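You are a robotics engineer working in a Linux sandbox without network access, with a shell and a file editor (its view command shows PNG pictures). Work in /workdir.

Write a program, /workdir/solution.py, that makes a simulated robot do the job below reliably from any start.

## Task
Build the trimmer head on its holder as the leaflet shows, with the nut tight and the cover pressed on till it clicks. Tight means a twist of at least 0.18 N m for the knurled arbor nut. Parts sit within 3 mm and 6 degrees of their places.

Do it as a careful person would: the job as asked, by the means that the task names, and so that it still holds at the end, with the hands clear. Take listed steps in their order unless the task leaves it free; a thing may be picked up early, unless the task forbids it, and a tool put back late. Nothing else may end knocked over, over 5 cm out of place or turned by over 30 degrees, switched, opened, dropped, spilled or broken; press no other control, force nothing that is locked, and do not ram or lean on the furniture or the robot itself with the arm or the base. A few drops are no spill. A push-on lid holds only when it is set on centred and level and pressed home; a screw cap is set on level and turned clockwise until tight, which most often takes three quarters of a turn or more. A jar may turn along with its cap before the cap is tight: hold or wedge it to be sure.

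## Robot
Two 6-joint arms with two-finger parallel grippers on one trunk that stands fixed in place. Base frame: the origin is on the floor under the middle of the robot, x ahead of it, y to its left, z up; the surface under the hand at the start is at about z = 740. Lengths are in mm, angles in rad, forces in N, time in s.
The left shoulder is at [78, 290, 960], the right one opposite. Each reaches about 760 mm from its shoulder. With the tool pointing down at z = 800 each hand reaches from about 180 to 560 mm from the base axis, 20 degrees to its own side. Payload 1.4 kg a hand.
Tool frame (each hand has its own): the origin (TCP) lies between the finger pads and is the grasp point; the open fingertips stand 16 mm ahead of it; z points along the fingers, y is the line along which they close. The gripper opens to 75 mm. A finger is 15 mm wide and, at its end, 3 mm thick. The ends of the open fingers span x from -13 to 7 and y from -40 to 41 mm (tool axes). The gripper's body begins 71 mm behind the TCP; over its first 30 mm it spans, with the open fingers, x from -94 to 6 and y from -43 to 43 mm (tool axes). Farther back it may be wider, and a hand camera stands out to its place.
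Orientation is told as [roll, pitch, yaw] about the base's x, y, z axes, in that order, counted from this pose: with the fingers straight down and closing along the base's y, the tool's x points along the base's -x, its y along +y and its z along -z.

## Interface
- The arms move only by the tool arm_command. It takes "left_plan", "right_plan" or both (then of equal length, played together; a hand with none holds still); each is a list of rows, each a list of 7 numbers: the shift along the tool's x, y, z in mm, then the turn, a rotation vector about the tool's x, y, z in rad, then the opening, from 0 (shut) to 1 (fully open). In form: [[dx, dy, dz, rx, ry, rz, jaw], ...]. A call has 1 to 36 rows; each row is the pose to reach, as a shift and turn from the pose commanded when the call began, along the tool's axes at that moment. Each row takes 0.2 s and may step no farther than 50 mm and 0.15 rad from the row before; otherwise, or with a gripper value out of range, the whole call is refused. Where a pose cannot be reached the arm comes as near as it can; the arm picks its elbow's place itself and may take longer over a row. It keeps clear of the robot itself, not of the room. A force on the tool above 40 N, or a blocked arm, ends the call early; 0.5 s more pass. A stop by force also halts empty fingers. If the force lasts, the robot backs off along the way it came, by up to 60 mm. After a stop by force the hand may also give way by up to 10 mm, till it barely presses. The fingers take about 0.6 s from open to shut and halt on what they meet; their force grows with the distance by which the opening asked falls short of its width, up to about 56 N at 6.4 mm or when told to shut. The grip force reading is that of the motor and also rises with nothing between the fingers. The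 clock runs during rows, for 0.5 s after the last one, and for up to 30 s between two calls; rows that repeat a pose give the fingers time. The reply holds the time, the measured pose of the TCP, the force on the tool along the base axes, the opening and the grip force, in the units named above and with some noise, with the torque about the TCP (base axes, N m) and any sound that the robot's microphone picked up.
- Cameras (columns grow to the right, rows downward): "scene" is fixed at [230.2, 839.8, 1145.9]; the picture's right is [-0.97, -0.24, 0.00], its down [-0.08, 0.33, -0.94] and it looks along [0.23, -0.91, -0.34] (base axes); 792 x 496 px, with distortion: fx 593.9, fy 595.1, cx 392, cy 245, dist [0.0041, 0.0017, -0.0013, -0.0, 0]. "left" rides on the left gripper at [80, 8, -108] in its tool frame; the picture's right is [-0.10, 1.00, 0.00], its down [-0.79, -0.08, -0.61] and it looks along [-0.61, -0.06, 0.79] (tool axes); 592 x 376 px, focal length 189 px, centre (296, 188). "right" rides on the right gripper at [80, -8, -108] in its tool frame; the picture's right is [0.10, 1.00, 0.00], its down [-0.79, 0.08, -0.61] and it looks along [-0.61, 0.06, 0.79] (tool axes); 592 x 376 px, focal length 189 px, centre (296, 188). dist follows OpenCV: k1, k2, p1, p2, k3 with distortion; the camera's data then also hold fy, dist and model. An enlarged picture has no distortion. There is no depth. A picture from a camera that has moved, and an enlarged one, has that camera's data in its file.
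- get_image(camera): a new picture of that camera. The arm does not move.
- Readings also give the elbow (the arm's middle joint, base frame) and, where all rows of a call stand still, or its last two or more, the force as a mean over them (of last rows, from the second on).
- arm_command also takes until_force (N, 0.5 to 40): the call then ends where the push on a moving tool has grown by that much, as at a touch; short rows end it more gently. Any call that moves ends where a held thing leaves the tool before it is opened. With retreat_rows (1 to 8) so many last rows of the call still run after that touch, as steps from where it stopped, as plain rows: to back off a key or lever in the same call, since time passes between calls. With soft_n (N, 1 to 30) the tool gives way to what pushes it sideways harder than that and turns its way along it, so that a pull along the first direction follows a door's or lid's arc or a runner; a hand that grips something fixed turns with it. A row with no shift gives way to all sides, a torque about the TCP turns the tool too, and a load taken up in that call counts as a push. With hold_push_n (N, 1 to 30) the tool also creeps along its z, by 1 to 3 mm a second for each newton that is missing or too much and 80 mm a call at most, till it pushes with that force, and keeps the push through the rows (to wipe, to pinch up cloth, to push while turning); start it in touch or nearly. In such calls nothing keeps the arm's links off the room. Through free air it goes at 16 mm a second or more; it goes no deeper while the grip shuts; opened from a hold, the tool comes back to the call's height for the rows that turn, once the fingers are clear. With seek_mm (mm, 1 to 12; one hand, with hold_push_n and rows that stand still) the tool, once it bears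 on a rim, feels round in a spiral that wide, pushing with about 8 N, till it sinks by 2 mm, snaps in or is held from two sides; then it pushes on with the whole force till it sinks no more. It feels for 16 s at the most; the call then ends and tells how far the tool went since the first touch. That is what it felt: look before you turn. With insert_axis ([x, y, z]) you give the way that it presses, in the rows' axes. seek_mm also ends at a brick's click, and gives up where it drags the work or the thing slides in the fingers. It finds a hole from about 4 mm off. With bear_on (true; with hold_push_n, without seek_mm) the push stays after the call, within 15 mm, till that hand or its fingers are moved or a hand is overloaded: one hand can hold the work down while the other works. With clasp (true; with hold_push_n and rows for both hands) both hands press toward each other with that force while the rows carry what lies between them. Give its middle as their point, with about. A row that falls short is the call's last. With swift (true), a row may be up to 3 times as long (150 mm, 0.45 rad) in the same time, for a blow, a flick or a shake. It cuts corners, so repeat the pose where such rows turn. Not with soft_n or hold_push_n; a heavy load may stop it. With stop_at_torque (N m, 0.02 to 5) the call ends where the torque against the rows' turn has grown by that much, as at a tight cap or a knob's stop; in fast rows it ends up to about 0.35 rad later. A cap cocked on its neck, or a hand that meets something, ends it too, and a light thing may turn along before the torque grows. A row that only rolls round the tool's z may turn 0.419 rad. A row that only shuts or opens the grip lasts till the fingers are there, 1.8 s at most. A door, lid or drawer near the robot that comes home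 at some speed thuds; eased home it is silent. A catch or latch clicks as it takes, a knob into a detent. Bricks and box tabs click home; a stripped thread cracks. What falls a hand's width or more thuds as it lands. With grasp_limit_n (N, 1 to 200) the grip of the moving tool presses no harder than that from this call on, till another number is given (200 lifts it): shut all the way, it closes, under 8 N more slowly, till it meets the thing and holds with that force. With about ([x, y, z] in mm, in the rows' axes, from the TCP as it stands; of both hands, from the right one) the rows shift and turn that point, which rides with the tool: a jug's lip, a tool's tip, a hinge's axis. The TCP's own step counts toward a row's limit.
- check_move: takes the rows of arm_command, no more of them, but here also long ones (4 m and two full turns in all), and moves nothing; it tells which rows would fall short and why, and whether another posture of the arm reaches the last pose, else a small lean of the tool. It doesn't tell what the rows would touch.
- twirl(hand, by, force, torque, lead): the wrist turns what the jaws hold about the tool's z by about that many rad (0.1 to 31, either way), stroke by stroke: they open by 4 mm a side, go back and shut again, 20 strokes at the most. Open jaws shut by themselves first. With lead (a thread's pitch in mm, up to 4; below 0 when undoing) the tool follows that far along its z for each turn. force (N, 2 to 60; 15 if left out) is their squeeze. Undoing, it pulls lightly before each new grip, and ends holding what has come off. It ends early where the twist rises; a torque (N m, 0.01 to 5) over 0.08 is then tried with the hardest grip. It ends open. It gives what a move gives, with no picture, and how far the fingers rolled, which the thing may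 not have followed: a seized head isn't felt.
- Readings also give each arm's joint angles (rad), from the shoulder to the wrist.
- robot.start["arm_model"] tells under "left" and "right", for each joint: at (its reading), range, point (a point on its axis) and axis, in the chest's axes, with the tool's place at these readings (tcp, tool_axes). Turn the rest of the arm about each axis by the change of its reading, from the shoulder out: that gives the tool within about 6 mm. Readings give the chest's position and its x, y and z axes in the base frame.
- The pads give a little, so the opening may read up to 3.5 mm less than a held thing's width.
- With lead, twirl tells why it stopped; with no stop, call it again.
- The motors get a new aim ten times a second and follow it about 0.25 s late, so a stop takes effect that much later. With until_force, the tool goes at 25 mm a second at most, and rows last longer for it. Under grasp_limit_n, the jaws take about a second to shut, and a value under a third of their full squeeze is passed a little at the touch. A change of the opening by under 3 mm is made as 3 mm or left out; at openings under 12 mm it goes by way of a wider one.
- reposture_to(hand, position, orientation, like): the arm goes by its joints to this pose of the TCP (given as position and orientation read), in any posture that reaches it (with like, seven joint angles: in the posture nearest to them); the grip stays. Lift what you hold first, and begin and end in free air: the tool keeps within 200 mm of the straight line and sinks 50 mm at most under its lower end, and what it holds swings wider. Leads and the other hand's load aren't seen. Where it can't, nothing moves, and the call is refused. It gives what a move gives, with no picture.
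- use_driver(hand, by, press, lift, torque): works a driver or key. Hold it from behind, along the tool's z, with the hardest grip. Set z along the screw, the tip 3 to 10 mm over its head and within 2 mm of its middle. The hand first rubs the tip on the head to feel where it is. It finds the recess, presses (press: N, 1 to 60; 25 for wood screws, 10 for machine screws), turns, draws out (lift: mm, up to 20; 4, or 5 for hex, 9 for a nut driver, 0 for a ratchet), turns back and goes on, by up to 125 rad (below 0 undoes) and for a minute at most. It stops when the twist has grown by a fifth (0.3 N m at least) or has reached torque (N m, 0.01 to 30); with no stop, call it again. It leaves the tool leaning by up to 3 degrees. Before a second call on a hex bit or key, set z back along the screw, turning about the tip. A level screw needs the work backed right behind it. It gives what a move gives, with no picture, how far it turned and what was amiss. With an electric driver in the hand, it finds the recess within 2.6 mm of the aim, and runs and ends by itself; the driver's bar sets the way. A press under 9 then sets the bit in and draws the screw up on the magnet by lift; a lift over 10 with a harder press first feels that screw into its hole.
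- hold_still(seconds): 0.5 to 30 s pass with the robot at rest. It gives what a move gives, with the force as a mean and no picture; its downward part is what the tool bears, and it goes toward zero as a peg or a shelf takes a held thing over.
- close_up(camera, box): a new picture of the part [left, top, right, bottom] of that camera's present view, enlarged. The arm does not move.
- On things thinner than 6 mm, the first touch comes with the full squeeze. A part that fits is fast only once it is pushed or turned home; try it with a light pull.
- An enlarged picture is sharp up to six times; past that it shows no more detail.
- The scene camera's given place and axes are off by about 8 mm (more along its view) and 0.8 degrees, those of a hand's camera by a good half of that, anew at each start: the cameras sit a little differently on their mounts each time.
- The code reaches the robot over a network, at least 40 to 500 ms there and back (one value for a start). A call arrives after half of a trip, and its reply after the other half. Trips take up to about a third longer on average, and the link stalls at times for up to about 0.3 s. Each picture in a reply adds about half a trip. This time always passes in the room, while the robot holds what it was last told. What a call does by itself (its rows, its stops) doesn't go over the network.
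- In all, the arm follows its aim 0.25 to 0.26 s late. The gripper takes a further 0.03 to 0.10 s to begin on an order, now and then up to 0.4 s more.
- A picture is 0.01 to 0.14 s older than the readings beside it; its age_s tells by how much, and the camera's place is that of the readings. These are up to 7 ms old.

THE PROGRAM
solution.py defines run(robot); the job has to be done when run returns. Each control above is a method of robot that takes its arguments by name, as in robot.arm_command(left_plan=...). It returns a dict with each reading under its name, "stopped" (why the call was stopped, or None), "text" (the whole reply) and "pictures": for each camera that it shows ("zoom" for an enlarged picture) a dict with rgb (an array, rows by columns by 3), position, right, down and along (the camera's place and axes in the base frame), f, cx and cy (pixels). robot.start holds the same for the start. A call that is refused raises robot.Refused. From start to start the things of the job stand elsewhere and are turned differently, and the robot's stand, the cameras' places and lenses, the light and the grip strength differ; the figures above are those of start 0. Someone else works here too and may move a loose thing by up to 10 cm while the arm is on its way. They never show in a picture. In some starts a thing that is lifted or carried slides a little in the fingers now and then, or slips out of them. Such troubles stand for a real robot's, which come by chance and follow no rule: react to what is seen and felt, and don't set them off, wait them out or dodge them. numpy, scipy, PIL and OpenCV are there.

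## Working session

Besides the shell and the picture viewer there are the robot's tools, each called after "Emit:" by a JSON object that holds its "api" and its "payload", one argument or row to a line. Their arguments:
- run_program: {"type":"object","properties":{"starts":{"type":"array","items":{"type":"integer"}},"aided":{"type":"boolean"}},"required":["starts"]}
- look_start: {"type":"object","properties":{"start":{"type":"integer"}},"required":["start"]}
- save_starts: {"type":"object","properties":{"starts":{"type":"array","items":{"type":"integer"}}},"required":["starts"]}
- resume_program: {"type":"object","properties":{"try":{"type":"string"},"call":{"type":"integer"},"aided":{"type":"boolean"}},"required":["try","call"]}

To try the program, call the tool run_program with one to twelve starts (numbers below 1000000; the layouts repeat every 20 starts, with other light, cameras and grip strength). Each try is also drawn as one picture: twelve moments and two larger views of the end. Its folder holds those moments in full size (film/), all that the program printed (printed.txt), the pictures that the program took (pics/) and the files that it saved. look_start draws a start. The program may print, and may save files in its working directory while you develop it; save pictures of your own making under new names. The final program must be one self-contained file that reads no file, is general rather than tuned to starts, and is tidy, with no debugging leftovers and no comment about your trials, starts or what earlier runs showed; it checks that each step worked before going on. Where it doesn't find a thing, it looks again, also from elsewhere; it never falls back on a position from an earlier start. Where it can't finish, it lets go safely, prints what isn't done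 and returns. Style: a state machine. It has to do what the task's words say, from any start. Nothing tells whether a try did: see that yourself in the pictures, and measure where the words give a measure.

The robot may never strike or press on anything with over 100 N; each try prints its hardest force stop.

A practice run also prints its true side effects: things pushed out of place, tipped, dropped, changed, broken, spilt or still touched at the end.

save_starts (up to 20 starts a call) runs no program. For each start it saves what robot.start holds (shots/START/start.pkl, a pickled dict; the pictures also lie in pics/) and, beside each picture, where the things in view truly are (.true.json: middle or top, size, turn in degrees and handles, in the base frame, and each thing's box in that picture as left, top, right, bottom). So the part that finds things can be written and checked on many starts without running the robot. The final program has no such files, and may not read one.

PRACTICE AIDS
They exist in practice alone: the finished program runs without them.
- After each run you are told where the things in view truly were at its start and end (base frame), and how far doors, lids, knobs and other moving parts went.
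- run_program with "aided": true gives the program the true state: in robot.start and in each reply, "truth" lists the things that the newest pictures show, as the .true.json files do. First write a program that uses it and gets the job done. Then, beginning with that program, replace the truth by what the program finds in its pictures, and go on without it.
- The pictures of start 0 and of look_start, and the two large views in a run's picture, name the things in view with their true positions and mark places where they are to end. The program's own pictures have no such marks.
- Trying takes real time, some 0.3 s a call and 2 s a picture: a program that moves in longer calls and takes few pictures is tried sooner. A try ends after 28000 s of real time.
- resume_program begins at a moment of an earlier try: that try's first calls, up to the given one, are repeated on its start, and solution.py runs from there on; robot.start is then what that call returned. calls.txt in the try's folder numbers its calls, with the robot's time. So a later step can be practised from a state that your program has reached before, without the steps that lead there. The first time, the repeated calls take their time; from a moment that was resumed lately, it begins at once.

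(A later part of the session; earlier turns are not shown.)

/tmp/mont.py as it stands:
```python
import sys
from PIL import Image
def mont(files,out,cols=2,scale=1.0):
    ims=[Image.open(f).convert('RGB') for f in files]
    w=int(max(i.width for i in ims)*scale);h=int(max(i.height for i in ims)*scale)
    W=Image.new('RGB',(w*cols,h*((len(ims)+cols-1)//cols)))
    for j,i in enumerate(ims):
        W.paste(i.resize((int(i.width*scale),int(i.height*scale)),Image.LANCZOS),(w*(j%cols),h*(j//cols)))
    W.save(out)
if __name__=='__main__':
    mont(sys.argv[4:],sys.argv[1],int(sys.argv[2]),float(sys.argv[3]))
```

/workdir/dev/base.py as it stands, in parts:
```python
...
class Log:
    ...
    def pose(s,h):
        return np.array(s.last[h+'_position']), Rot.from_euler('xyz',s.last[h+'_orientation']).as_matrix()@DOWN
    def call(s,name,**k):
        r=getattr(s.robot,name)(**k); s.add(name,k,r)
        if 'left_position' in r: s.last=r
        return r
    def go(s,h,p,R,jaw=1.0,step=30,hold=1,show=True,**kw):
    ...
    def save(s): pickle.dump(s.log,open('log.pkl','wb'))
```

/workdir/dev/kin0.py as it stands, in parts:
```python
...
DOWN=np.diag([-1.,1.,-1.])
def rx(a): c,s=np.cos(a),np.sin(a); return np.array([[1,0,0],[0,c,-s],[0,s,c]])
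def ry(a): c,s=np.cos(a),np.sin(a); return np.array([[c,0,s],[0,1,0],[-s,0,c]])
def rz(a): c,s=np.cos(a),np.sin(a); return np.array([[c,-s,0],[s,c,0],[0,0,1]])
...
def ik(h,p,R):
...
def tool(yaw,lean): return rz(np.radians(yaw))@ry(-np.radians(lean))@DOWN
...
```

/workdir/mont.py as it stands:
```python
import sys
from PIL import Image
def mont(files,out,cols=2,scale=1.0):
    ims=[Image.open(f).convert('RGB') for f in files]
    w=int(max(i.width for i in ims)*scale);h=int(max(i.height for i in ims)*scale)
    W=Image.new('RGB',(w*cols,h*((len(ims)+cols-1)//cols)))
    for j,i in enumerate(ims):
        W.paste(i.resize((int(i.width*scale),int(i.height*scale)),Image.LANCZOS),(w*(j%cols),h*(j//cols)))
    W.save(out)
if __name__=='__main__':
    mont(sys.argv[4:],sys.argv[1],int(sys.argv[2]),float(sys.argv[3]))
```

Emit:
{"api": "run_program", "payload": {
  "starts": [3,16,14],
  "aided": true
}}

```text
start 3: the program ran to its end; ended at 72 s after 77 calls; force stops 0; side effects: none; picture: runs/004_start3/film.png
truly, at the start (base frame, mm): guard cup middle [376.0, 86.0, 746.0], turned -98.0 degrees; spool housing middle [492.0, 307.0, 759.0], turned -92.0 degrees; line eyelet middle [481.0, 178.0, 751.0], turned -99.0 degrees; line eyelet middle [589.0, 141.0, 751.0], turned -68.0 degrees; spool spring middle [451.0, -39.0, 752.0], turned -123.0 degrees; wound spool middle [465.0, -288.0, 771.0], turned -110.0 degrees; knurled arbor nut middle [391.0, -112.0, 751.0], turned -121.0 degrees; spool cover middle [613.0, -312.0, 750.0], turned -62.0 degrees
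truly, at the end (base frame, mm): guard cup middle [376.0, 86.0, 746.0], turned -98.0 degrees; spool housing middle [492.0, 307.0, 759.0], turned -92.0 degrees; line eyelet middle [481.0, 178.0, 751.0], turned -99.0 degrees; line eyelet middle [589.0, 141.0, 751.0], turned -68.0 degrees; spool spring middle [451.0, -39.0, 752.0], turned -123.0 degrees; wound spool middle [465.0, -288.0, 771.0], turned -110.0 degrees; knurled arbor nut middle [391.0, -112.0, 751.0], turned -121.0 degrees; spool cover middle [613.0, -312.0, 750.0], turned -62.0 degrees
03 0.94 0.06] [3.8, 0.5, -0.5] [-0.02, 0.06, -0.03] None []
41 left [568.59563031 147.13288238 835.        ] err [-3.4  3.6  5.8] [-0.06  0.19  0.08] [-5.7, 2.7, -0.4] [0.0, 0.02, 0.0] None []
44 left [553.72373253 151.60288569 892.95554958] err [ -1.6   3.4 -11.9] [0.24 0.99 0.21] [0.9, -0.2, -0.7] [0.02, -0.01, 0.01] None []
45 left [300. 330. 985.] err [ 2.9  0.5 -1.8] [-0.11 -0.29 -0.  ] [1.8, 0.2, 0.7] [-0.01, -0.05, 0.04] None []
46 right [512.54694342 -30.31896433 865.54906065] err [-1.  -0.9  2.5] [ 0.67  0.13 -0.47] [-3.1, -1.4, -0.7] [0.02, 0.01, -0.02] None []
50 right [500.79463969 -37.32237798 903.13676548] err [ -1.   -0.1 -12.2] [-0.05  1.37 -0.25] [-4.0, -1.4, -1.6] [0.03, -0.03, -0.03] None []
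51 right [506.96294039  -1.02295789 865.54906065] err [ 0.4 -0.7  4.8] [ 0.35 -0.17  0.52] [-4.5, -3.9, -0.4] [0.02, 0.01, 0.06] None []
55 right [493.45844591   1.16635123 903.13676548] err [ -1.1  -3.6 -13.4] [-0.68  1.56  0.18] [0.6, -0.5, -0.7] [0.03, 0.0, 0.02] None []
56 right [535.65564786 -49.17167932 865.54906065] err [-0.6 -0.6  4.1] [-0.02 -0.39 -0.34] [-4.6, -1.3, -1.0] [0.0, 0.01, -0.01] None []
60 right [531.15456842 -62.09084064 903.13676548] err [ -2.2  -0.3 -13.9] [-0.81  1.32 -0.26] [-1.1, -0.1, -2.2] [-0.04, -0.02, -0.04] None []
61 right [442.68277107 -44.55190985 835.        ] err [5.8 2.2 7.7] [ 1.23 -1.11  0.2 ] [-0.2, -1.7, 0.4] [0.07, -0.01, 0.02] None []
64 right [442.68277107 -44.55190985 875.        ] err [ 1.7 -0.6  2.5] [ 0.62 -0.21  0.2 ] [-3.7, -2.0, -0.9] [0.05, 0.0, 0.04] None []
65 right [ 455.00438669 -288.29616632  841.        ] err [-3.8  2.6 -4.6] [-0.02  0.8  -0.09] [2.1, -0.4, 0.4] [0.01, 0.08, -0.01] None []
68 right [ 455.00438669 -288.29616632  881.        ] err [-3.8  2.7 -9. ] [-0.15  1.26 -0.09] [0.0, 0.4, -0.5] [-0.01, -0.01, -0.01] None []
69 right [ 382.30466521 -116.93874     835.        ] err [-0.6 -2.1  3.9] [0.14 0.21 0.03] [-2.5, -1.1, 0.0] [0.0, 0.03, 0.03] None []
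72 right [ 382.30466521 -116.93874     875.        ] err [-1.6 -2.8 -7.2] [-0.34  1.06  0.02] [-0.2, 0.1, -1.3] [-0.03, 0.01, 0.02] None []
73 right [ 585.22994602 -311.39739485  835.        ] err [ 0.1 -0.5  4.4] [-0.39 -0.41  0.45] [-4.8, 0.1, -0.9] [-0.06, -0.02, 0.03] None []
76 right [ 569.70445822 -311.06049457  892.95554958] err [ -1.2  -0.9 -12.4] [-0.37  1.03  0.34] [-0.5, 0.3, -1.4] [-0.04, -0.02, 0.02] None []
77 right [ 300. -330.  985.] err [ 5.   2.2 -0.6] [-0.23 -0.23 -0.29] [3.6, 0.7, 1.4] [0.01, -0.06, -0.06] None []

start 16: the program ran to its end; ended at 74 s after 75 calls; force stops 0; side effects: none; picture: runs/004_start16/film.png
truly, at the start (base frame, mm): guard cup middle [425.0, 69.0, 746.0], turned -124.0 degrees; spool housing middle [445.0, 237.0, 759.0], turned -84.0 degrees; line eyelet middle [566.0, 157.0, 751.0], turned -74.0 degrees; line eyelet middle [510.0, 121.0, 751.0], turned -60.0 degrees; spool spring middle [497.0, -144.0, 752.0], turned -120.0 degrees; wound spool middle [470.0, -282.0, 771.0], turned -74.0 degrees; knurled arbor nut middle [431.0, -60.0, 751.0], turned -126.0 degrees; spool cover middle [594.0, -339.0, 750.0], turned -97.0 degrees
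truly, at the end (base frame, mm): guard cup middle [425.0, 69.0, 746.0], turned -124.0 degrees; spool housing middle [445.0, 237.0, 759.0], turned -84.0 degrees; line eyelet middle [566.0, 157.0, 751.0], turned -74.0 degrees; line eyelet middle [510.0, 121.0, 751.0], turned -60.0 degrees; spool spring middle [497.0, -144.0, 752.0], turned -120.0 degrees; wound spool middle [470.0, -282.0, 771.0], turned -74.0 degrees; knurled arbor nut middle [431.0, -60.0, 751.0], turned -126.0 degrees; spool cover middle [594.0, -339.0, 750.0], turned -97.0 degrees
3714  835.        ] err [0.1 0.9 6.2] [-0.02 -0.5   0.5 ] [-2.0, -0.1, -0.3] [0.05, 0.01, 0.02] None []
40 left [542.31932408 163.69236493 874.39231012] err [ -3.    1.8 -13.5] [0.49 1.32 0.5 ] [-1.3, -0.1, -1.8] [-0.06, 0.01, 0.0] None []
41 left [500.70812995 124.69609942 835.        ] err [1.9 2.1 3.5] [-0.06 -0.47  0.38] [0.8, 0.3, 0.7] [-0.01, -0.04, 0.01] None []
unreachable left [500.70812995 124.69609942 895.        ]
44 left [300. 330. 985.] err [ 1.5 -0.3 -0.8] [ 0.29 -0.11 -0.11] [2.1, -0.1, 1.8] [0.04, 0.01, 0.02] None []
45 right [512.54694342 -30.31896433 865.54906065] err [ 0.9 -0.7  4.5] [ 0.64 -0.35 -0.57] [-4.6, -2.4, -1.2] [0.04, -0.04, -0.03] None []
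49 right [500.79463969 -37.32237798 903.13676548] err [ -0.9  -1.2 -11.5] [-0.44  1.28 -0.62] [1.1, -0.6, -1.5] [0.04, -0.02, -0.05] None []
50 right [506.96294039  -1.02295789 865.54906065] err [ 1.8 -0.2  4.2] [ 0.59 -0.09  0.43] [-4.0, -3.4, 0.2] [0.02, -0.06, 0.04] None []
54 right [493.45844591   1.16635123 903.13676548] err [2.2 1.2 6.5] [ 0.6  -0.32  0.56] [-1.7, -2.0, 0.7] [0.03, -0.02, 0.01] None []
55 right [535.65564786 -49.17167932 865.54906065] err [1.9 1.9 5.2] [ 0.18 -1.03 -0.43] [-4.1, -0.8, 0.5] [-0.06, -0.05, -0.03] None []
59 right [531.15456842 -62.09084064 903.13676548] err [-0.6 -0.4 -9.3] [-0.78  0.56 -0.28] [-1.5, -0.4, -1.2] [-0.02, -0.07, -0.02] None []
60 right [ 487.5820934 -147.3619987  835.       ] err [3.3 3.6 7.2] [ 0.61 -1.18  0.75] [0.1, 0.2, 0.9] [0.03, -0.02, 0.04] None []
63 right [ 487.5820934 -147.3619987  875.       ] err [0.3 2.7 3.9] [ 0.4  -0.59  0.75] [0.4, -0.4, 0.7] [0.05, 0.0, 0.03] None []
64 right [ 460.00962321 -282.43860191  841.        ] err [-1.5 -0.2 -3.7] [0.07 0.92 0.06] [3.6, -0.2, 0.0] [0.01, 0.03, -0.02] None []
67 right [ 460.00962321 -282.43860191  881.        ] err [-1.9 -0.5 -7.2] [0.06 1.21 0.06] [-0.4, 0.1, -2.0] [0.04, -0.02, -0.03] None []
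68 right [422.60369129 -65.43157437 835.        ] err [ 0.9 -0.2  3.9] [ 0.31 -0.28 -0.3 ] [-3.8, -2.7, -0.6] [-0.01, -0.03, -0.03] None []
71 right [422.60369129 -65.43157437 875.        ] err [-0.4 -1.  -5. ] [-0.28  0.64 -0.3 ] [-1.0, -1.1, -1.3] [0.03, -0.01, 0.01] None []
72 right [ 572.05499866 -337.39727518  835.        ] err [-0.5 -1.1  5.6] [-0.55 -0.56  0.7 ] [-5.5, 0.7, -0.2] [-0.04, -0.01, 0.02] None []
unreachable right [ 561.66378411 -336.63836626  894.08846518]
75 right [ 300. -330.  985.] err [ 3.7  0.7 -1.1] [-0.17  0.   -0.29] [3.3, -0.1, 1.2] [0.03, 0.05, -0.05] None []

start 14: the program ran to its end; ended at 88 s after 77 calls; force stops 0; side effects: none; picture: runs/004_start14/film.png
truly, at the start (base frame, mm): guard cup middle [435.0, 71.0, 746.0], turned -95.0 degrees; spool housing middle [512.0, 280.0, 759.0], turned -104.0 degrees; line eyelet middle [613.0, 104.0, 751.0], turned -54.0 degrees; line eyelet middle [453.0, 125.0, 751.0], turned -111.0 degrees; spool spring middle [474.0, -133.0, 752.0], turned -91.0 degrees; wound spool middle [452.0, -297.0, 771.0], turned -84.0 degrees; knurled arbor nut middle [408.0, -65.0, 751.0], turned -109.0 degrees; spool cover middle [661.0, -278.0, 750.0], turned -74.0 degrees
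truly, at the end (base frame, mm): guard cup middle [435.0, 71.0, 746.0], turned -95.0 degrees; spool housing middle [512.0, 280.0, 759.0], turned -104.0 degrees; line eyelet middle [613.0, 104.0, 751.0], turned -54.0 degrees; line eyelet middle [453.0, 125.0, 751.0], turned -111.0 degrees; spool spring middle [474.0, -133.0, 752.0], turned -91.0 degrees; wound spool middle [452.0, -297.0, 771.0], turned -84.0 degrees; knurled arbor nut middle [408.0, -65.0, 751.0], turned -109.0 degrees; spool cover middle [661.0, -278.0, 750.0], turned -74.0 degrees
 [ 3.  -0.5 -8.1] [-0.14 -0.07  0.17] [3.1, -1.0, 1.0] [-0.02, -0.05, 0.02] None []
41 left [443.86476246 129.06785387 835.        ] err [ 1.2  0.2 -7.2] [0.19 0.42 0.17] [4.1, -1.5, 0.4] [0.0, 0.02, 0.01] None []
44 left [443.86476246 129.06785387 895.        ] err [ -2.    2.1 -10. ] [0.49 1.1  0.23] [-0.6, -0.3, -1.4] [0.0, -0.04, 0.02] None []
45 left [300. 330. 985.] err [ 5.  -1.5  0.1] [ 0.29 -0.4   0.34] [2.8, -0.6, 1.2] [-0.01, -0.01, -0.01] None []
46 right [512.54694342 -30.31896433 865.54906065] err [ 1.9 -2.6  5.5] [ 0.61 -0.3  -0.46] [-0.7, 0.0, -0.7] [0.03, 0.0, -0.02] None []
50 right [500.79463969 -37.32237798 903.13676548] err [ 3.2 -1.4 -6.4] [ 0.32  0.19 -0.34] [2.4, 1.1, -0.2] [0.0, -0.04, 0.0] None []
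51 right [506.96294039  -1.02295789 865.54906065] err [ 1.  -1.5  3.9] [ 0.62 -0.21  0.56] [-4.8, -4.1, -0.6] [0.02, 0.01, 0.0] None []
55 right [493.45844591   1.16635123 903.13676548] err [ -0.8  -2.7 -13.5] [-0.54  1.42  0.23] [3.7, 1.8, -1.4] [0.01, 0.06, 0.0] None []
56 right [535.65564786 -49.17167932 865.54906065] err [-0.7  2.   4.6] [ 0.02 -0.46 -0.19] [-3.6, -1.8, -0.4] [-0.01, 0.0, -0.01] None []
60 right [531.15456842 -62.09084064 903.13676548] err [ -2.1  -1.2 -12. ] [-0.76  1.13 -0.09] [1.1, 0.9, -0.7] [-0.01, 0.0, -0.04] None []
61 right [ 464.72608661 -136.74092642  835.        ] err [ 1.6  5.6 -1.7] [0.52 0.09 1.01] [2.3, 1.8, 0.4] [0.02, 0.04, 0.01] None []
64 right [ 464.72608661 -136.74092642  875.        ] err [-4.1  1.6 -8.7] [0.02 1.31 0.72] [-4.7, -1.3, -0.7] [0.01, -0.03, 0.03] None []
65 right [ 442.00029283 -297.07652837  841.        ] err [-0.9  2.5 -5.7] [-0.12  0.92  0.08] [2.9, -0.2, 0.7] [0.02, -0.02, -0.02] None []
68 right [ 442.00029283 -297.07652837  881.        ] err [-4.4  2.6 -9. ] [-0.12  1.09  0.08] [2.1, 0.7, -1.2] [0.01, 0.0, 0.01] None []
69 right [399.71261773 -70.59636446 835.        ] err [ 0.2 -0.5  0.2] [ 0.56 -0.11 -0.22] [-2.8, -2.1, 0.3] [0.0, 0.0, -0.01] None []
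72 right [399.71261773 -70.59636446 875.        ] err [ -2.   -3.2 -12. ] [-0.56  1.56 -0.23] [-0.8, 0.4, -1.5] [0.01, -0.01, -0.03] None []
73 right [ 622.37951037 -279.41372841  835.        ] err [-4.7  0.9  2.2] [-0.38  0.29  0.43] [-6.3, -0.9, -0.8] [-0.05, 0.02, 0.01] None []
76 right [ 597.03938654 -280.34132029  889.37846722] err [ 1.   0.  -3.7] [-0.3  -0.22  0.34] [3.9, 0.7, 1.2] [-0.02, -0.07, 0.03] None []
77 right [ 300. -330.  985.] err [4.6 2.6 1.8] [ 0.23 -0.17 -0.11] [2.1, 0.3, 1.3] [0.01, -0.03, -0.01] None []
```

```bash
cd /workdir; ls runs; d=$(ls -d runs/*start3 | tail -1); ls $d/pics | grep png | tr '\n' ' '
```

```text
002_start3
003_start3
004_start14
004_start16
004_start3
000_left.png 000_right.png 000_scene.png 003_scene.png 004_zoom.png 005_zoom.png 006_zoom.png 007_zoom.png 008_zoom.png 009_zoom.png 010_zoom.png 011_zoom.png 012_zoom.png 013_zoom.png 016_left.png 017_zoom.png 018_zoom.png 021_left.png 022_zoom.png 023_zoom.png 027_left.png 028_zoom.png 029_zoom.png 033_left.png 034_zoom.png 038_left.png 039_zoom.png 042_left.png 043_zoom.png 047_left.png 048_zoom.png 053_right.png 054_zoom.png 055_zoom.png 059_right.png 060_zoom.png 061_zoom.png 065_right.png 066_zoom.png 067_zoom.png 070_right.png 071_zoom.png 075_right.png 076_zoom.png 080_right.png 081_zoom.png 084_right.png 085_zoom.png 
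```

```bash
cd /workdir; d=runs/004_start3/pics; python3 mont.py /tmp/a.png 3 0.9 $d/016_left.png $d/017_zoom.png $d/018_zoom.png $d/034_zoom.png $d/039_zoom.png $d/043_zoom.png $d/048_zoom.png $d/055_zoom.png $d/071_zoom.png $d/076_zoom.png $d/081_zoom.png $d/085_zoom.png
```

```text
(no output)
```

View /tmp/a.png

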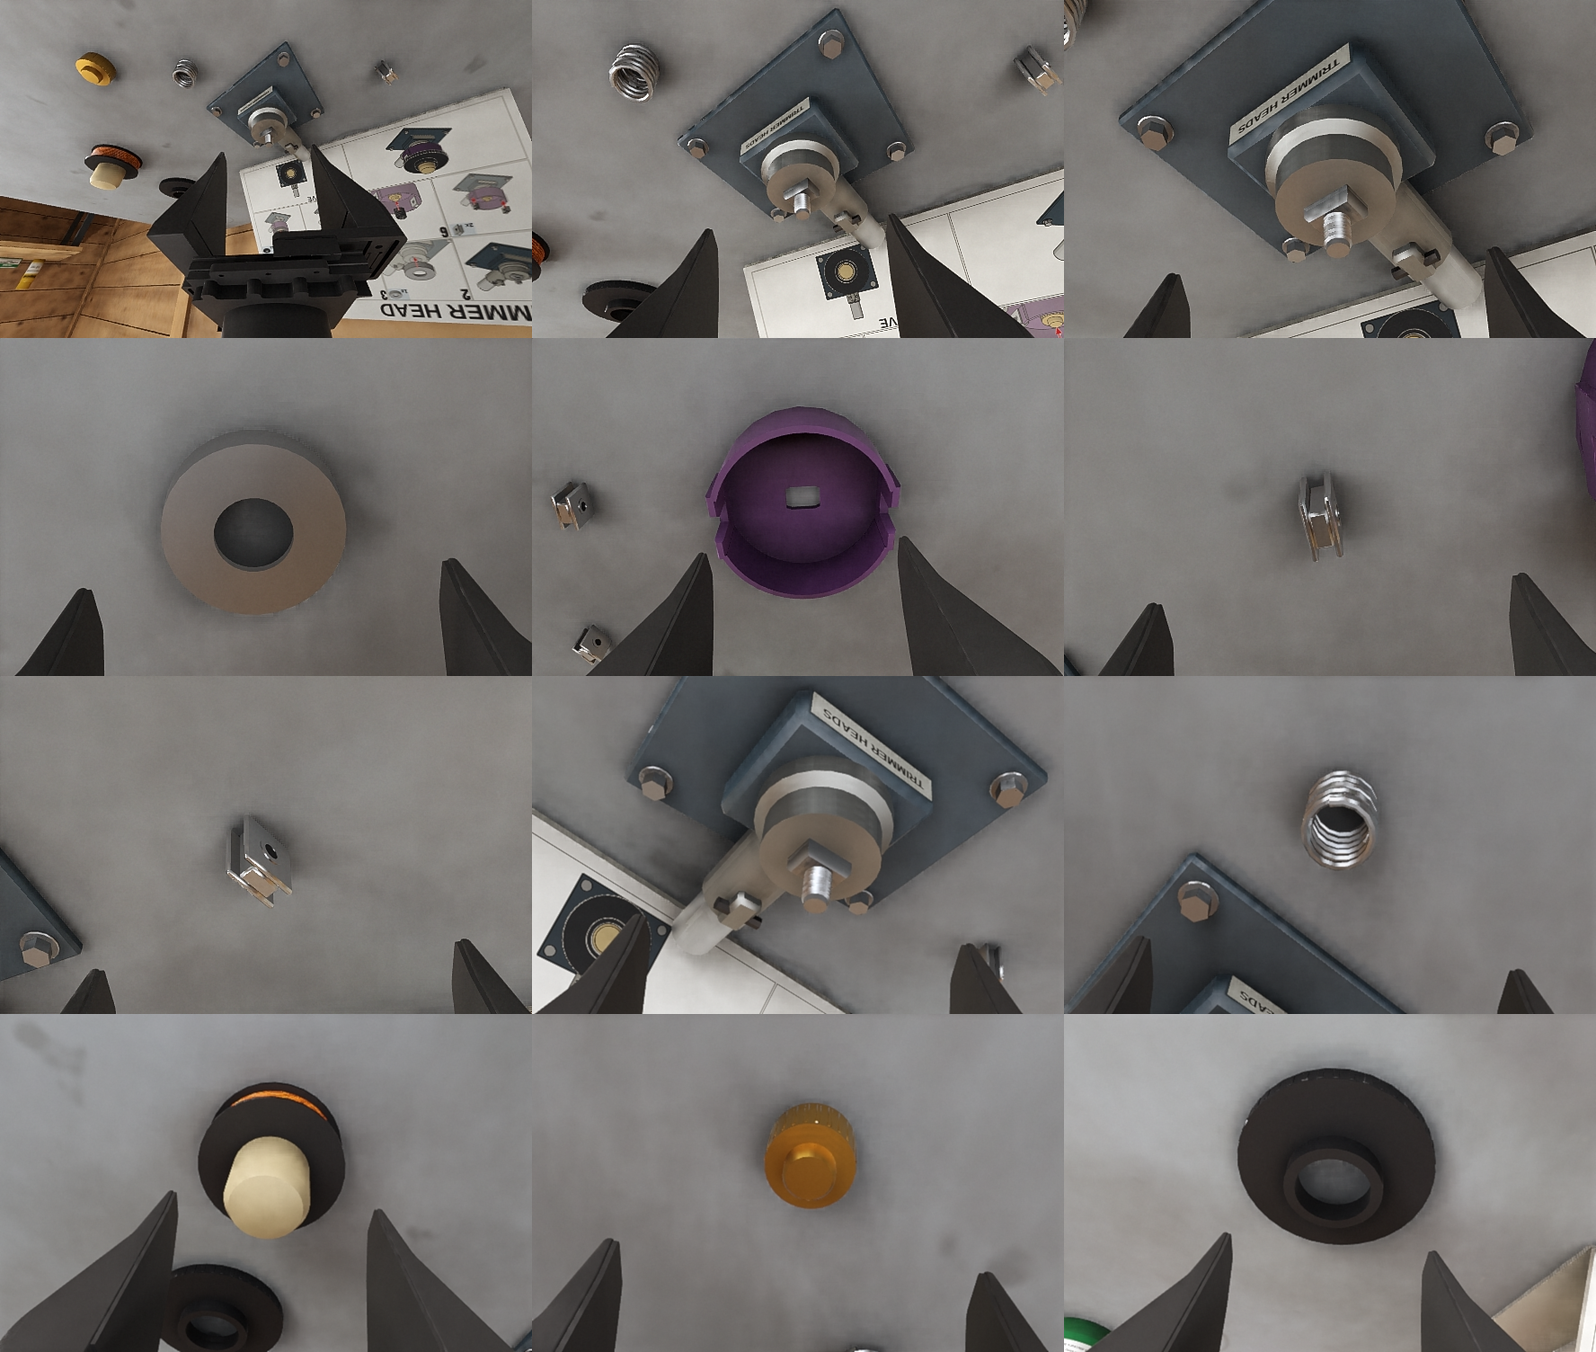

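```bash
cd /workdir; a=runs/004_start14/pics; b=runs/004_start16/pics; python3 mont.py /tmp/a.png 2 1 $a/013_zoom.png $b/013_zoom.png $a/009_zoom.png $b/010_zoom.png $a/011_zoom.png $b/005_zoom.png; cat $a/013_zoom.json $b/013_zoom.json
```

```text
{"position": [137.3, -823.1, 1211.7], "right": [0.9059, -0.4234, 0.0], "down": [-0.1514, -0.324, -0.9339], "along": [0.3954, 0.846, -0.3576], "f": 3992.7, "cx": 281.8, "cy": -36.1, "age_s": 0.045}{"position": [-57.2, -746.3, 1162.9], "right": [0.7344, -0.6788, 0.0], "down": [-0.1944, -0.2104, -0.9581], "along": [0.6503, 0.7036, -0.2865], "f": 3992.7, "cx": 611.2, "cy": -96.9, "age_s": 0.029}
```

View /tmp/a.png

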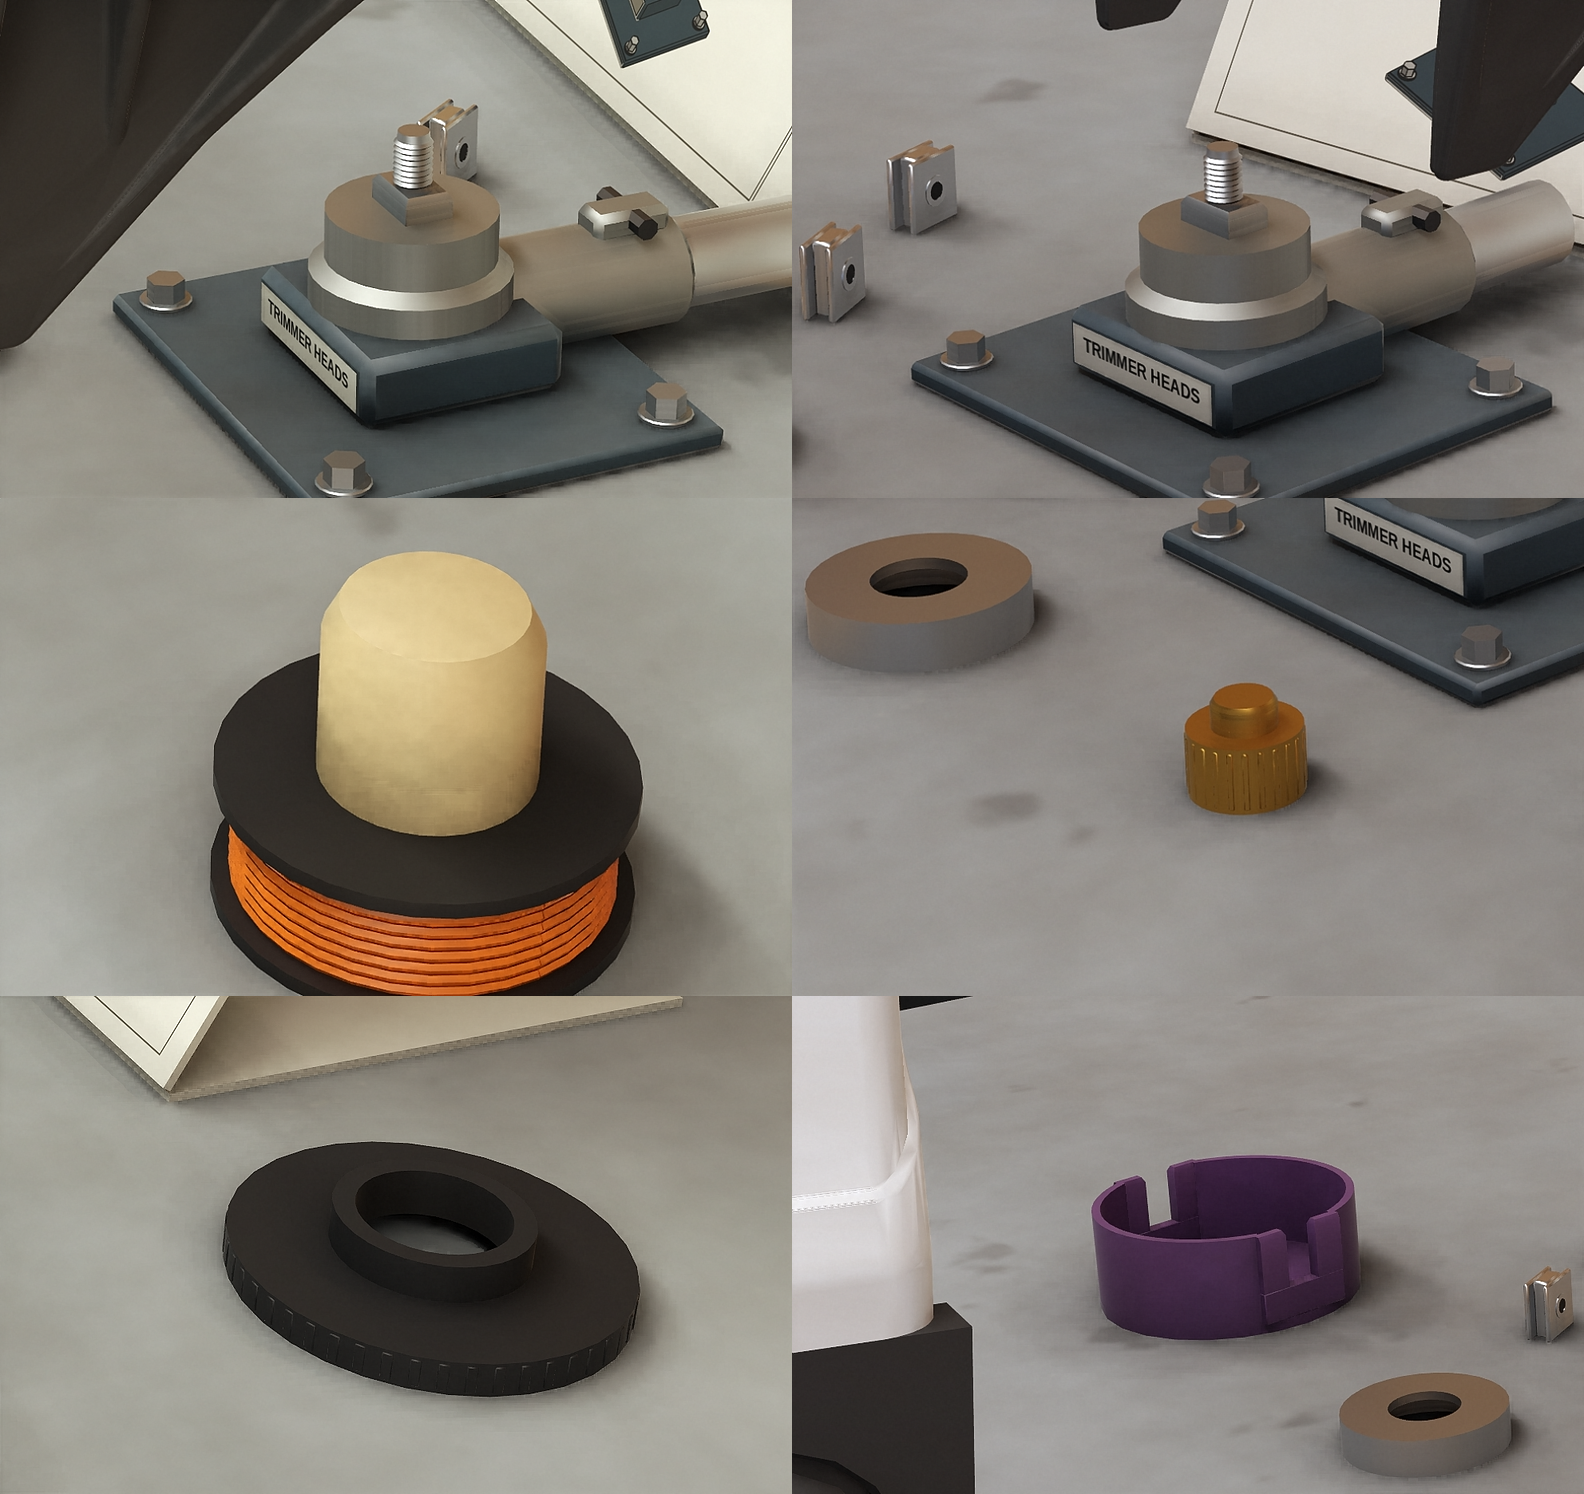

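```bash
cd /workdir/dev; cat >> kin0.py <<'EOF'
def fk(h,q):
    s=1 if h=='left' else -1
    az=-s*q[0]; th=q[1]+q[2]+q[3]-np.pi; e=q[1]+q[2]-np.pi/2
    r=20+264*np.sin(q[1])+245*np.cos(e)+60*np.sin(e)-74*np.sin(th)
    z=264*np.cos(q[1])-245*np.sin(e)+60*np.cos(e)-74*np.cos(th)
    R=rz(az)@ry(th)@rx(s*(q[4]-np.pi/2))@rz(s*q[5])@DOWN
    return np.array([60+r*np.cos(az),300*s+r*np.sin(az),960+z])+R@np.array([44,0,166.3]),R
EOF
cat > exp2.py <<'EOF'
def run(robot):
    L=Log(robot); out=[]
    for h,sg in (('left',1),('right',-1)):
        o='right' if h=='left' else 'left'
        L.go(o,[300,-330*sg,985],tool(0,0),show=False)
        R=tool(-30*sg,28); p=np.array([540,10*sg,865.])
        L.go(h,p+[-30,15*sg,40],R,show=False)
        e=Rot.from_matrix(R@DOWN).as_euler('xyz')
        r=L.call('reposture_to',hand=h,position=list(p),orientation=list(e)); L.cmd[h]=(p,R)
        q0=ik(h,p,R)
        def rows(qs,tag):
            p0,Rc=L.cmd[h]; rr=[]
            for q in qs:
                pp,RR=fk(h,q)
                rr.append([float(x) for x in list(Rc.T@(pp-p0))+list(Rot.from_matrix(Rc.T@RR).as_rotvec())+[1.0]])
            r=L.call('arm_command',**{h+'_plan':rr}); L.cmd[h]=(pp,RR)
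            out.append((h,tag,q-q0,ik(h,*L.pose(h))-q0,r[h+'_wrist_force'],r[h+'_torque'],r['clock']))
        sgn=np.array([1,1,-1,1,1,1])
        for a in list(np.arange(0,31,2))+list(np.arange(28,-31,-2))+list(np.arange(-29,1,1)):
            rows([q0+sgn*a*0.001],'stair')
        for k in range(3):
            r=L.call('hold_still',seconds=3); out.append((h,'hold',0*q0,ik(h,*L.pose(h))-q0,r[h+'_wrist_force'],r[h+'_torque'],r['clock']))
        rng=np.random.default_rng(0)
        for k in range(8):
            t=q0+rng.normal(size=6)*0.01
            n=16
            rows([t+sgn*0.03*(1-i/n)*(-1)**(i//2) for i in range(n+1)],'dither')
        for k in range(16):
            t=q0+rng.normal(size=6)*0.03
            c=ik(h,*L.cmd[h])
            rows([c+(t-c)*(i+1)/4 for i in range(4)],'jump')
        L.go(h,p+[-30,15*sg,40],R,show=False)
    pickle.dump(out,open('out.pkl','wb'))
EOF
python3 -c "
from kin0 import *
for h in ('left','right'):
    R=rx(0.1)@tool(20,30);p=np.array([500,40,800.]);a,b=fk(h,ik(h,p,R));print(a,abs(b-R).max())"
cat kin0.py base.py exp2.py > ../solution.py
```

```text
[500.  40. 800.] 2.220446049250313e-16
[500.  40. 800.] 1.1102230246251565e-16
```

Emit:
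{"api": "run_program", "payload": {
  "starts": [3]
}}

```text
start 3: the program ran to its end; ended at 272 s after 214 calls; force stops 0; side effects: none; picture: runs/005_start3/film.png
truly, at the start (base frame, mm): guard cup middle [376.0, 86.0, 746.0], turned -98.0 degrees; spool housing middle [492.0, 307.0, 759.0], turned -92.0 degrees; line eyelet middle [481.0, 178.0, 751.0], turned -99.0 degrees; line eyelet middle [589.0, 141.0, 751.0], turned -68.0 degrees; spool spring middle [451.0, -39.0, 752.0], turned -123.0 degrees; wound spool middle [465.0, -288.0, 771.0], turned -110.0 degrees; knurled arbor nut middle [391.0, -112.0, 751.0], turned -121.0 degrees; spool cover middle [613.0, -312.0, 750.0], turned -62.0 degrees
truly, at the end (base frame, mm): guard cup middle [376.0, 86.0, 746.0], turned -98.0 degrees; spool housing middle [492.0, 307.0, 759.0], turned -92.0 degrees; line eyelet middle [481.0, 178.0, 751.0], turned -99.0 degrees; line eyelet middle [589.0, 141.0, 751.0], turned -68.0 degrees; spool spring middle [451.0, -39.0, 752.0], turned -123.0 degrees; wound spool middle [465.0, -288.0, 771.0], turned -110.0 degrees; knurled arbor nut middle [391.0, -112.0, 751.0], turned -121.0 degrees; spool cover middle [613.0, -312.0, 750.0], turned -62.0 degrees; leaflet middle [773.0, 47.0, 873.0], turned -100.0 degrees
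```

```bash
cd /workdir; cat > dev/plot.py <<'EOF'
import numpy as np, cv2
COL=[(200,0,0),(0,150,0),(0,0,220),(200,120,0),(160,0,160),(0,160,160)]
def panel(series,title='',w=500,h=330,lines=True):
    im=np.full((h,w,3),255,np.uint8)
    X=np.concatenate([np.asarray(s[0],float) for s in series]);Y=np.concatenate([np.asarray(s[1],float) for s in series])
    x0,x1,y0,y1=X.min(),X.max()+1e-9,Y.min(),Y.max()+1e-9
    f=lambda x,y:(int(45+(x-x0)/(x1-x0)*(w-55)),int(h-22-(y-y0)/(y1-y0)*(h-42)))
    def ticks(a,b):
        s=10**np.floor(np.log10((b-a)/3)); s*= 5 if (b-a)/s>20 else 2 if (b-a)/s>9 else 1
        return np.arange(np.ceil(a/s)*s,b,s)
    for t in ticks(x0,x1): cv2.line(im,f(t,y0),f(t,y1),(220,)*3); cv2.putText(im,'%g'%round(t,6),(f(t,y0)[0]-8,h-6),0,0.4,(0,0,0))
    for t in ticks(y0,y1): cv2.line(im,f(x0,t),f(x1,t),(220,)*3); cv2.putText(im,'%g'%round(t,6),(2,f(x0,t)[1]+4),0,0.4,(0,0,0))
    for k,s in enumerate(series):
        pts=[f(x,y) for x,y in zip(s[0],s[1])]
        for p in pts: cv2.circle(im,p,2,COL[k%6],-1)
        if lines: cv2.polylines(im,[np.array(pts)],False,COL[k%6])
    cv2.putText(im,title,(50,14),0,0.5,(0,0,0))
    return im
def grid(ims,cols,path):
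    h=max(i.shape[0] for i in ims);w=max(i.shape[1] for i in ims)
    W=np.zeros((h*((len(ims)+cols-1)//cols),w*cols,3),np.uint8)
    for j,i in enumerate(ims): W[h*(j//cols):h*(j//cols)+i.shape[0],w*(j%cols):w*(j%cols)+i.shape[1]]=i
    cv2.imwrite(path,W[...,::-1])
EOF
cd dev; python3 - <<'EOF'
import pickle,glob,numpy as np
from plot import *
np.set_printoptions(precision=1,suppress=True,linewidth=200)
o=pickle.load(open(sorted(glob.glob('../runs/*/out.pkl'))[-1],'rb'))
ims=[]
for j in range(6):
    ims.append(panel([([r[2][j]*1e3 for r in o if r[0]==h and r[1] in('stair','hold')],[r[3][j]*1e3 for r in o if r[0]==h and r[1] in('stair','hold')]) for h in ('left','right')],f'joint {j}',520,400))
grid(ims,3,'/tmp/a.png')
prev=None
for r in o:
    if r[1]!='stair' and r[0]=='left': print(r[1],'err',(r[3]-r[2])*1e3,'moved',(r[3]-prev)*1e3)
    prev=r[3]
EOF
```

```text
hold err [ -9.1 -10.8   6.8  -2.4  -9.4  -8.4] moved [0. 0. 0. 0. 0. 0.]
hold err [ -9.1 -10.8   6.8  -2.4  -9.4  -8.4] moved [0. 0. 0. 0. 0. 0.]
hold err [ -9.1 -10.8   6.8  -2.4  -9.4  -8.4] moved [0. 0. 0. 0. 0. 0.]
dither err [-2.7  0.3 -7.3  6.5  0.6  1. ] moved [ 7.6  9.8 -7.7  9.9  4.6 13. ]
dither err [-3.4  0.6  3.4  0.7 -3.  -1.2] moved [ 11.1  11.1  -2.7 -19.5  -4.6  -5.4]
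dither err [ -4.    2.8 -10.9   6.7  -1.4  -1.1] moved [-36.9  -9.5 -19.7  11.3   2.4  -3.5]
dither err [-2.9  3.5 -2.   5.2  1.  -3.4] moved [28.5 13.4 20.1 19.5  1.2  4.4]
dither err [ -3.4   5.3 -10.    7.9  -2.1   1.4] moved [  4.5  -7.7 -14.2 -20.2  -1.1   3.5]
dither err [-4.5 11.3  6.1 -1.4 -2.  -2.5] moved [-20.2   2.9  21.9   5.3   6.9  -2.5]
dither err [-3.  -0.5  2.  -0.6  1.9 -1.4] moved [  5.1 -11.    5.3  10.3 -10.8  12.6]
dither err [-4.5  3.5 -7.7  9.   0.1 -0.3] moved [ 18.5  13.2 -14.8  -8.5  25.3   5.6]
jump err [ -8.3 -10.8 -14.8  10.4   5.1   2.7] moved [ 36.8  17.3   1.  -31.7  -9.7   3.1]
jump err [ 3.1 14.5 -3.8 -9.8  5.4  4.9] moved [-81.4  -2.2  13.1  36.9 -35.1 -37.3]
jump err [ -6.2  23.5 -16.4  13.4  -6.9  -5.1] moved [ 16.3 -38.   26.7 -12.6  33.1   2.1]
jump err [ -6.3 -14.3   6.3  10.2  -0.5  -5.8] moved [ 60.4  36.9 -10.5 -54.4  -1.9  27.6]
jump err [  4.7  18.4 -11.4  -0.4   7.2  -6.4] moved [ -6.4 -25.5  18.   15.9 -13.7   6.9]
jump err [ 1.1 -9.4 -2.4  6.7 -2.8  5.3] moved [-32.2  50.8 -40.1  27.8  -1.4 -49. ]
jump err [ 0.5 18.9 -8.1 -5.9  1.2 -7.9] moved [-40.4 -12.8   6.1  45.2  -7.3  70.2]
jump err [-7.5 -8.6  7.1  8.6 -9.2  8. ] moved [ 21.7   0.8 -15.3 -46.4  19.7  -3.8]
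jump err [-6.1 23.9 -9.3 13.9 -7.2  7.1] moved [ 14.8 -32.3 -43.6 -14.7   9.6  -2.2]
jump err [ -0.6  14.7 -13.1  -0.2   7.9   4.3] moved [ -4.2 -23.9  62.7 -10.4 -21.4 -13.9]
jump err [ 2.7 -8.7 -3.3  4.1 -6.4  3.3] moved [-59.3  20.4 -33.9  45.9   4.8 -13.5]
jump err [-7.3 14.4  0.7 -3.4 -9.  -8.1] moved [ 78.3 -11.2  64.1  11.   24.9  17.5]
jump err [ -6.8 -15.3  11.5   6.7   4.4   6.7] moved [  3.4  18.3 -29.5 -54.5 -15.9 -43.3]
jump err [ 2.2  0.4 -1.2  5.2  7.5 -9.2] moved [-57.4  -1.9 -32.   10.5 -24.1  15.2]
jump err [ -7.3 -16.4  -2.2 -13.9  -9.5  -8.9] moved [44.  15.1 15.7 43.  56.3 26.8]
jump err [ 1.4 -4.  -9.4  6.8  5.3  0.8] moved [-73.1   9.6   3.4   2.2 -16.1 -13.3]
```

View /tmp/a.png

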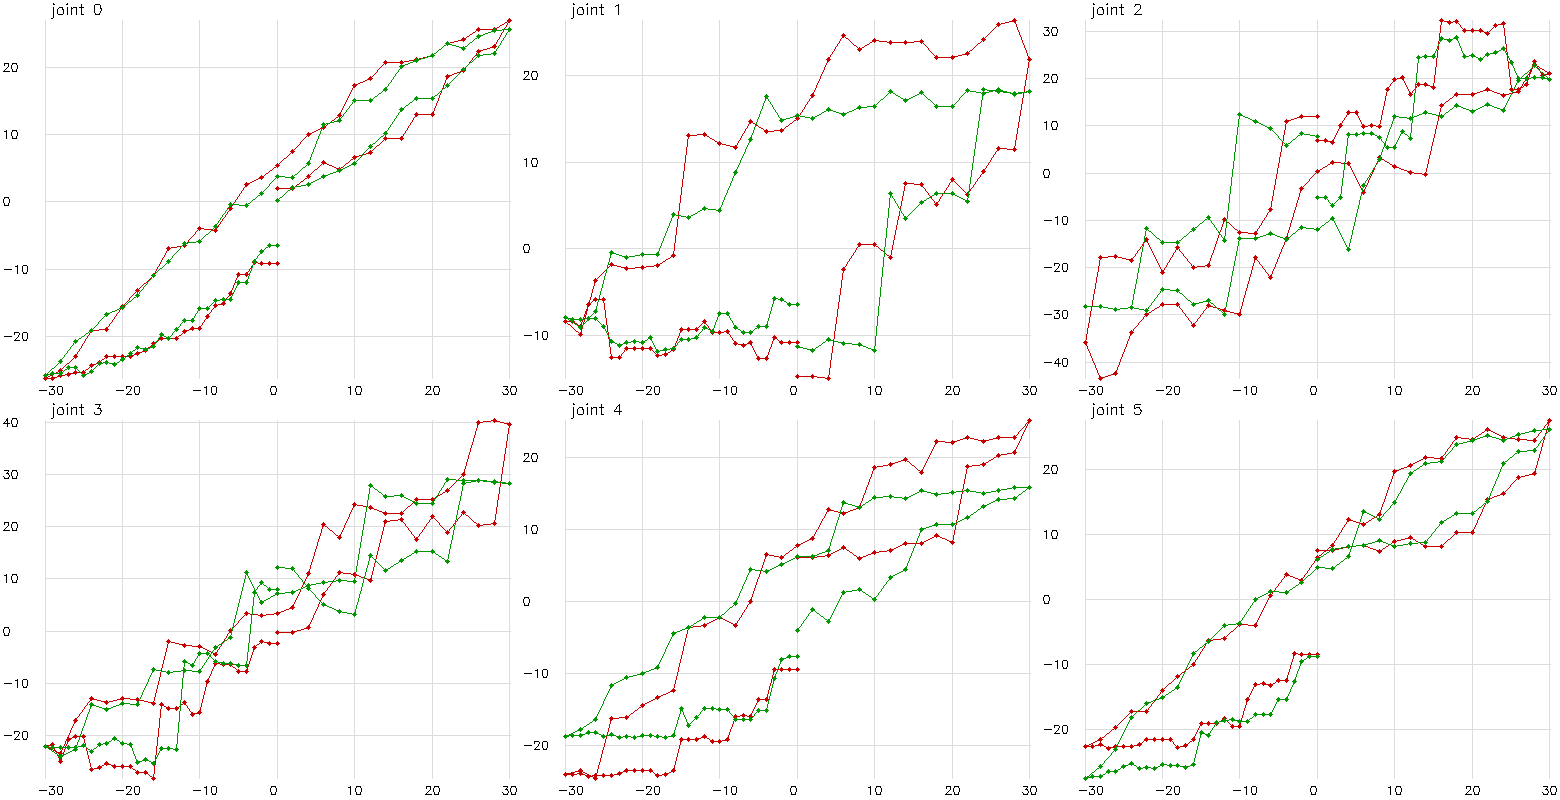

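```bash
cd /workdir/dev; cat > exp3.py <<'EOF'
def run(robot):
    L=Log(robot); out=[]
    h,sg='left',1
    L.go('right',[300,-330*sg,985],tool(0,0),show=False)
    R=tool(-30*sg,28); p=np.array([540,10*sg,850.])
    L.go(h,p+[-30,15*sg,40],R,show=False)
    e=Rot.from_matrix(R@DOWN).as_euler('xyz')
    r=L.call('reposture_to',hand=h,position=list(p),orientation=list(e)); L.cmd[h]=(p,R)
    print(r['text'])
    def rows(ps,tag,**kw):
        p0,Rc=L.cmd[h]; rr=[]
        for pp,RR in ps:
            rr.append([float(x) for x in list(Rc.T@(pp-p0))+list(Rot.from_matrix(Rc.T@RR).as_rotvec())+[1.0]])
        r=L.call('arm_command',**{h+'_plan':rr},**kw); L.cmd[h]=(pp,RR)
        pm,Rm=L.pose(h)
        out.append((tag,pp-p,pm-pp,Rot.from_matrix(Rm@RR.T).as_rotvec(),np.array(r[h+'_joint angles'])[[0,1,3,4,5,6]]-ik(h,pp,RR),r[h+'_wrist_force'],r[h+'_torque'],r['clock']))
    for k in range(6): rows([(p,R)],'zero')
    rng=np.random.default_rng(1)
    for n,up in ((3,30),(6,30),(12,30),(3,15)):
        for k in range(8):
            t=p+(rng.normal(size=3)*1.5 if k>3 else 0)
            rows([(t+[0,0,up/2],R),(t+[0,0,up],R),(t+[0,0,up],R)]+[(t+[0,0,up*(1-(i+1)/n)],R) for i in range(n)],f'vert{n}_{up}')
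    q0=ik(h,p,R)
    sgn=np.array([1,1,1,-1,1,1])
    for n,a in ((2,0.045),(4,0.045),(8,0.045)):
        for k in range(10):
            t=ik(h,p+(rng.normal(size=3)*1.5 if k>3 else 0),R)
            rows([fk(h,t-sgn*a*f) for f in [0.5,1,1]+[1-(i+1)/n for i in range(n)]],f'joint{n}')
    rows([(p+[0,0,30],R)]*2,'up')
    for k in range(24): rows([(p+[0,0,30-1.5*(k+1)],R)],'stair')
    L.go(h,p+[-30,15*sg,40],R,show=False)
    pickle.dump(out,open('out.pkl','wb')); L.save()
EOF
cat kin0.py base.py exp3.py > ../solution.py
```

```text
(no output)
```

Emit:
{"api": "run_program", "payload": {
  "starts": [3]
}}

```text
start 3: the program ran to its end; ended at 175 s after 97 calls; force stops 0; side effects: none; picture: runs/006_start3/film.png
truly, at the start (base frame, mm): guard cup middle [376.0, 86.0, 746.0], turned -98.0 degrees; spool housing middle [492.0, 307.0, 759.0], turned -92.0 degrees; line eyelet middle [481.0, 178.0, 751.0], turned -99.0 degrees; line eyelet middle [589.0, 141.0, 751.0], turned -68.0 degrees; spool spring middle [451.0, -39.0, 752.0], turned -123.0 degrees; wound spool middle [465.0, -288.0, 771.0], turned -110.0 degrees; knurled arbor nut middle [391.0, -112.0, 751.0], turned -121.0 degrees; spool cover middle [613.0, -312.0, 750.0], turned -62.0 degrees
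truly, at the end (base frame, mm): guard cup middle [376.0, 86.0, 746.0], turned -98.0 degrees; spool housing middle [492.0, 307.0, 759.0], turned -92.0 degrees; line eyelet middle [481.0, 178.0, 751.0], turned -99.0 degrees; line eyelet middle [589.0, 141.0, 751.0], turned -68.0 degrees; spool spring middle [451.0, -39.0, 752.0], turned -123.0 degrees; wound spool middle [465.0, -288.0, 771.0], turned -110.0 degrees; knurled arbor nut middle [391.0, -112.0, 751.0], turned -121.0 degrees; spool cover middle [613.0, -312.0, 750.0], turned -62.0 degrees; leaflet middle [773.0, 47.0, 873.0], turned -100.0 degrees
clock: 5.7
left_position: [538.3, 10.9, 853.8]
left_orientation: [0.005, -0.488, -0.517]
left_wrist_force: [-6.4, 3.1, -1.0]
left_torque: [0.0, 0.01, 0.04]
left_finger_gap: 75.0
left_grip_force: 0.1
left_joint angles: [0.548, 0.946, 0.0, 0.972, 0.735, 1.59, 0.028]
left_elbow: [260.0, 178.0, 1114.1]
right_position: [300.2, -330.0, 985.0]
right_orientation: [-0.005, 0.002, -0.007]
right_wrist_force: [0.0, 0.7, 0.1]
right_torque: [-0.04, 0.01, -0.02]
right_finger_gap: 75.0
right_grip_force: 0.0
right_joint angles: [-0.103, 0.052, 0.0, 1.752, 1.339, 1.576, -0.096]
right_elbow: [93.7, -303.2, 1223.9]
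chest position: [0.0, -0.1, 960.0]
chest axes: [[1.0, 0.0, 0.0], [0.0, 1.0, 0.0], [0.0, 0.0, 1.0]]
```

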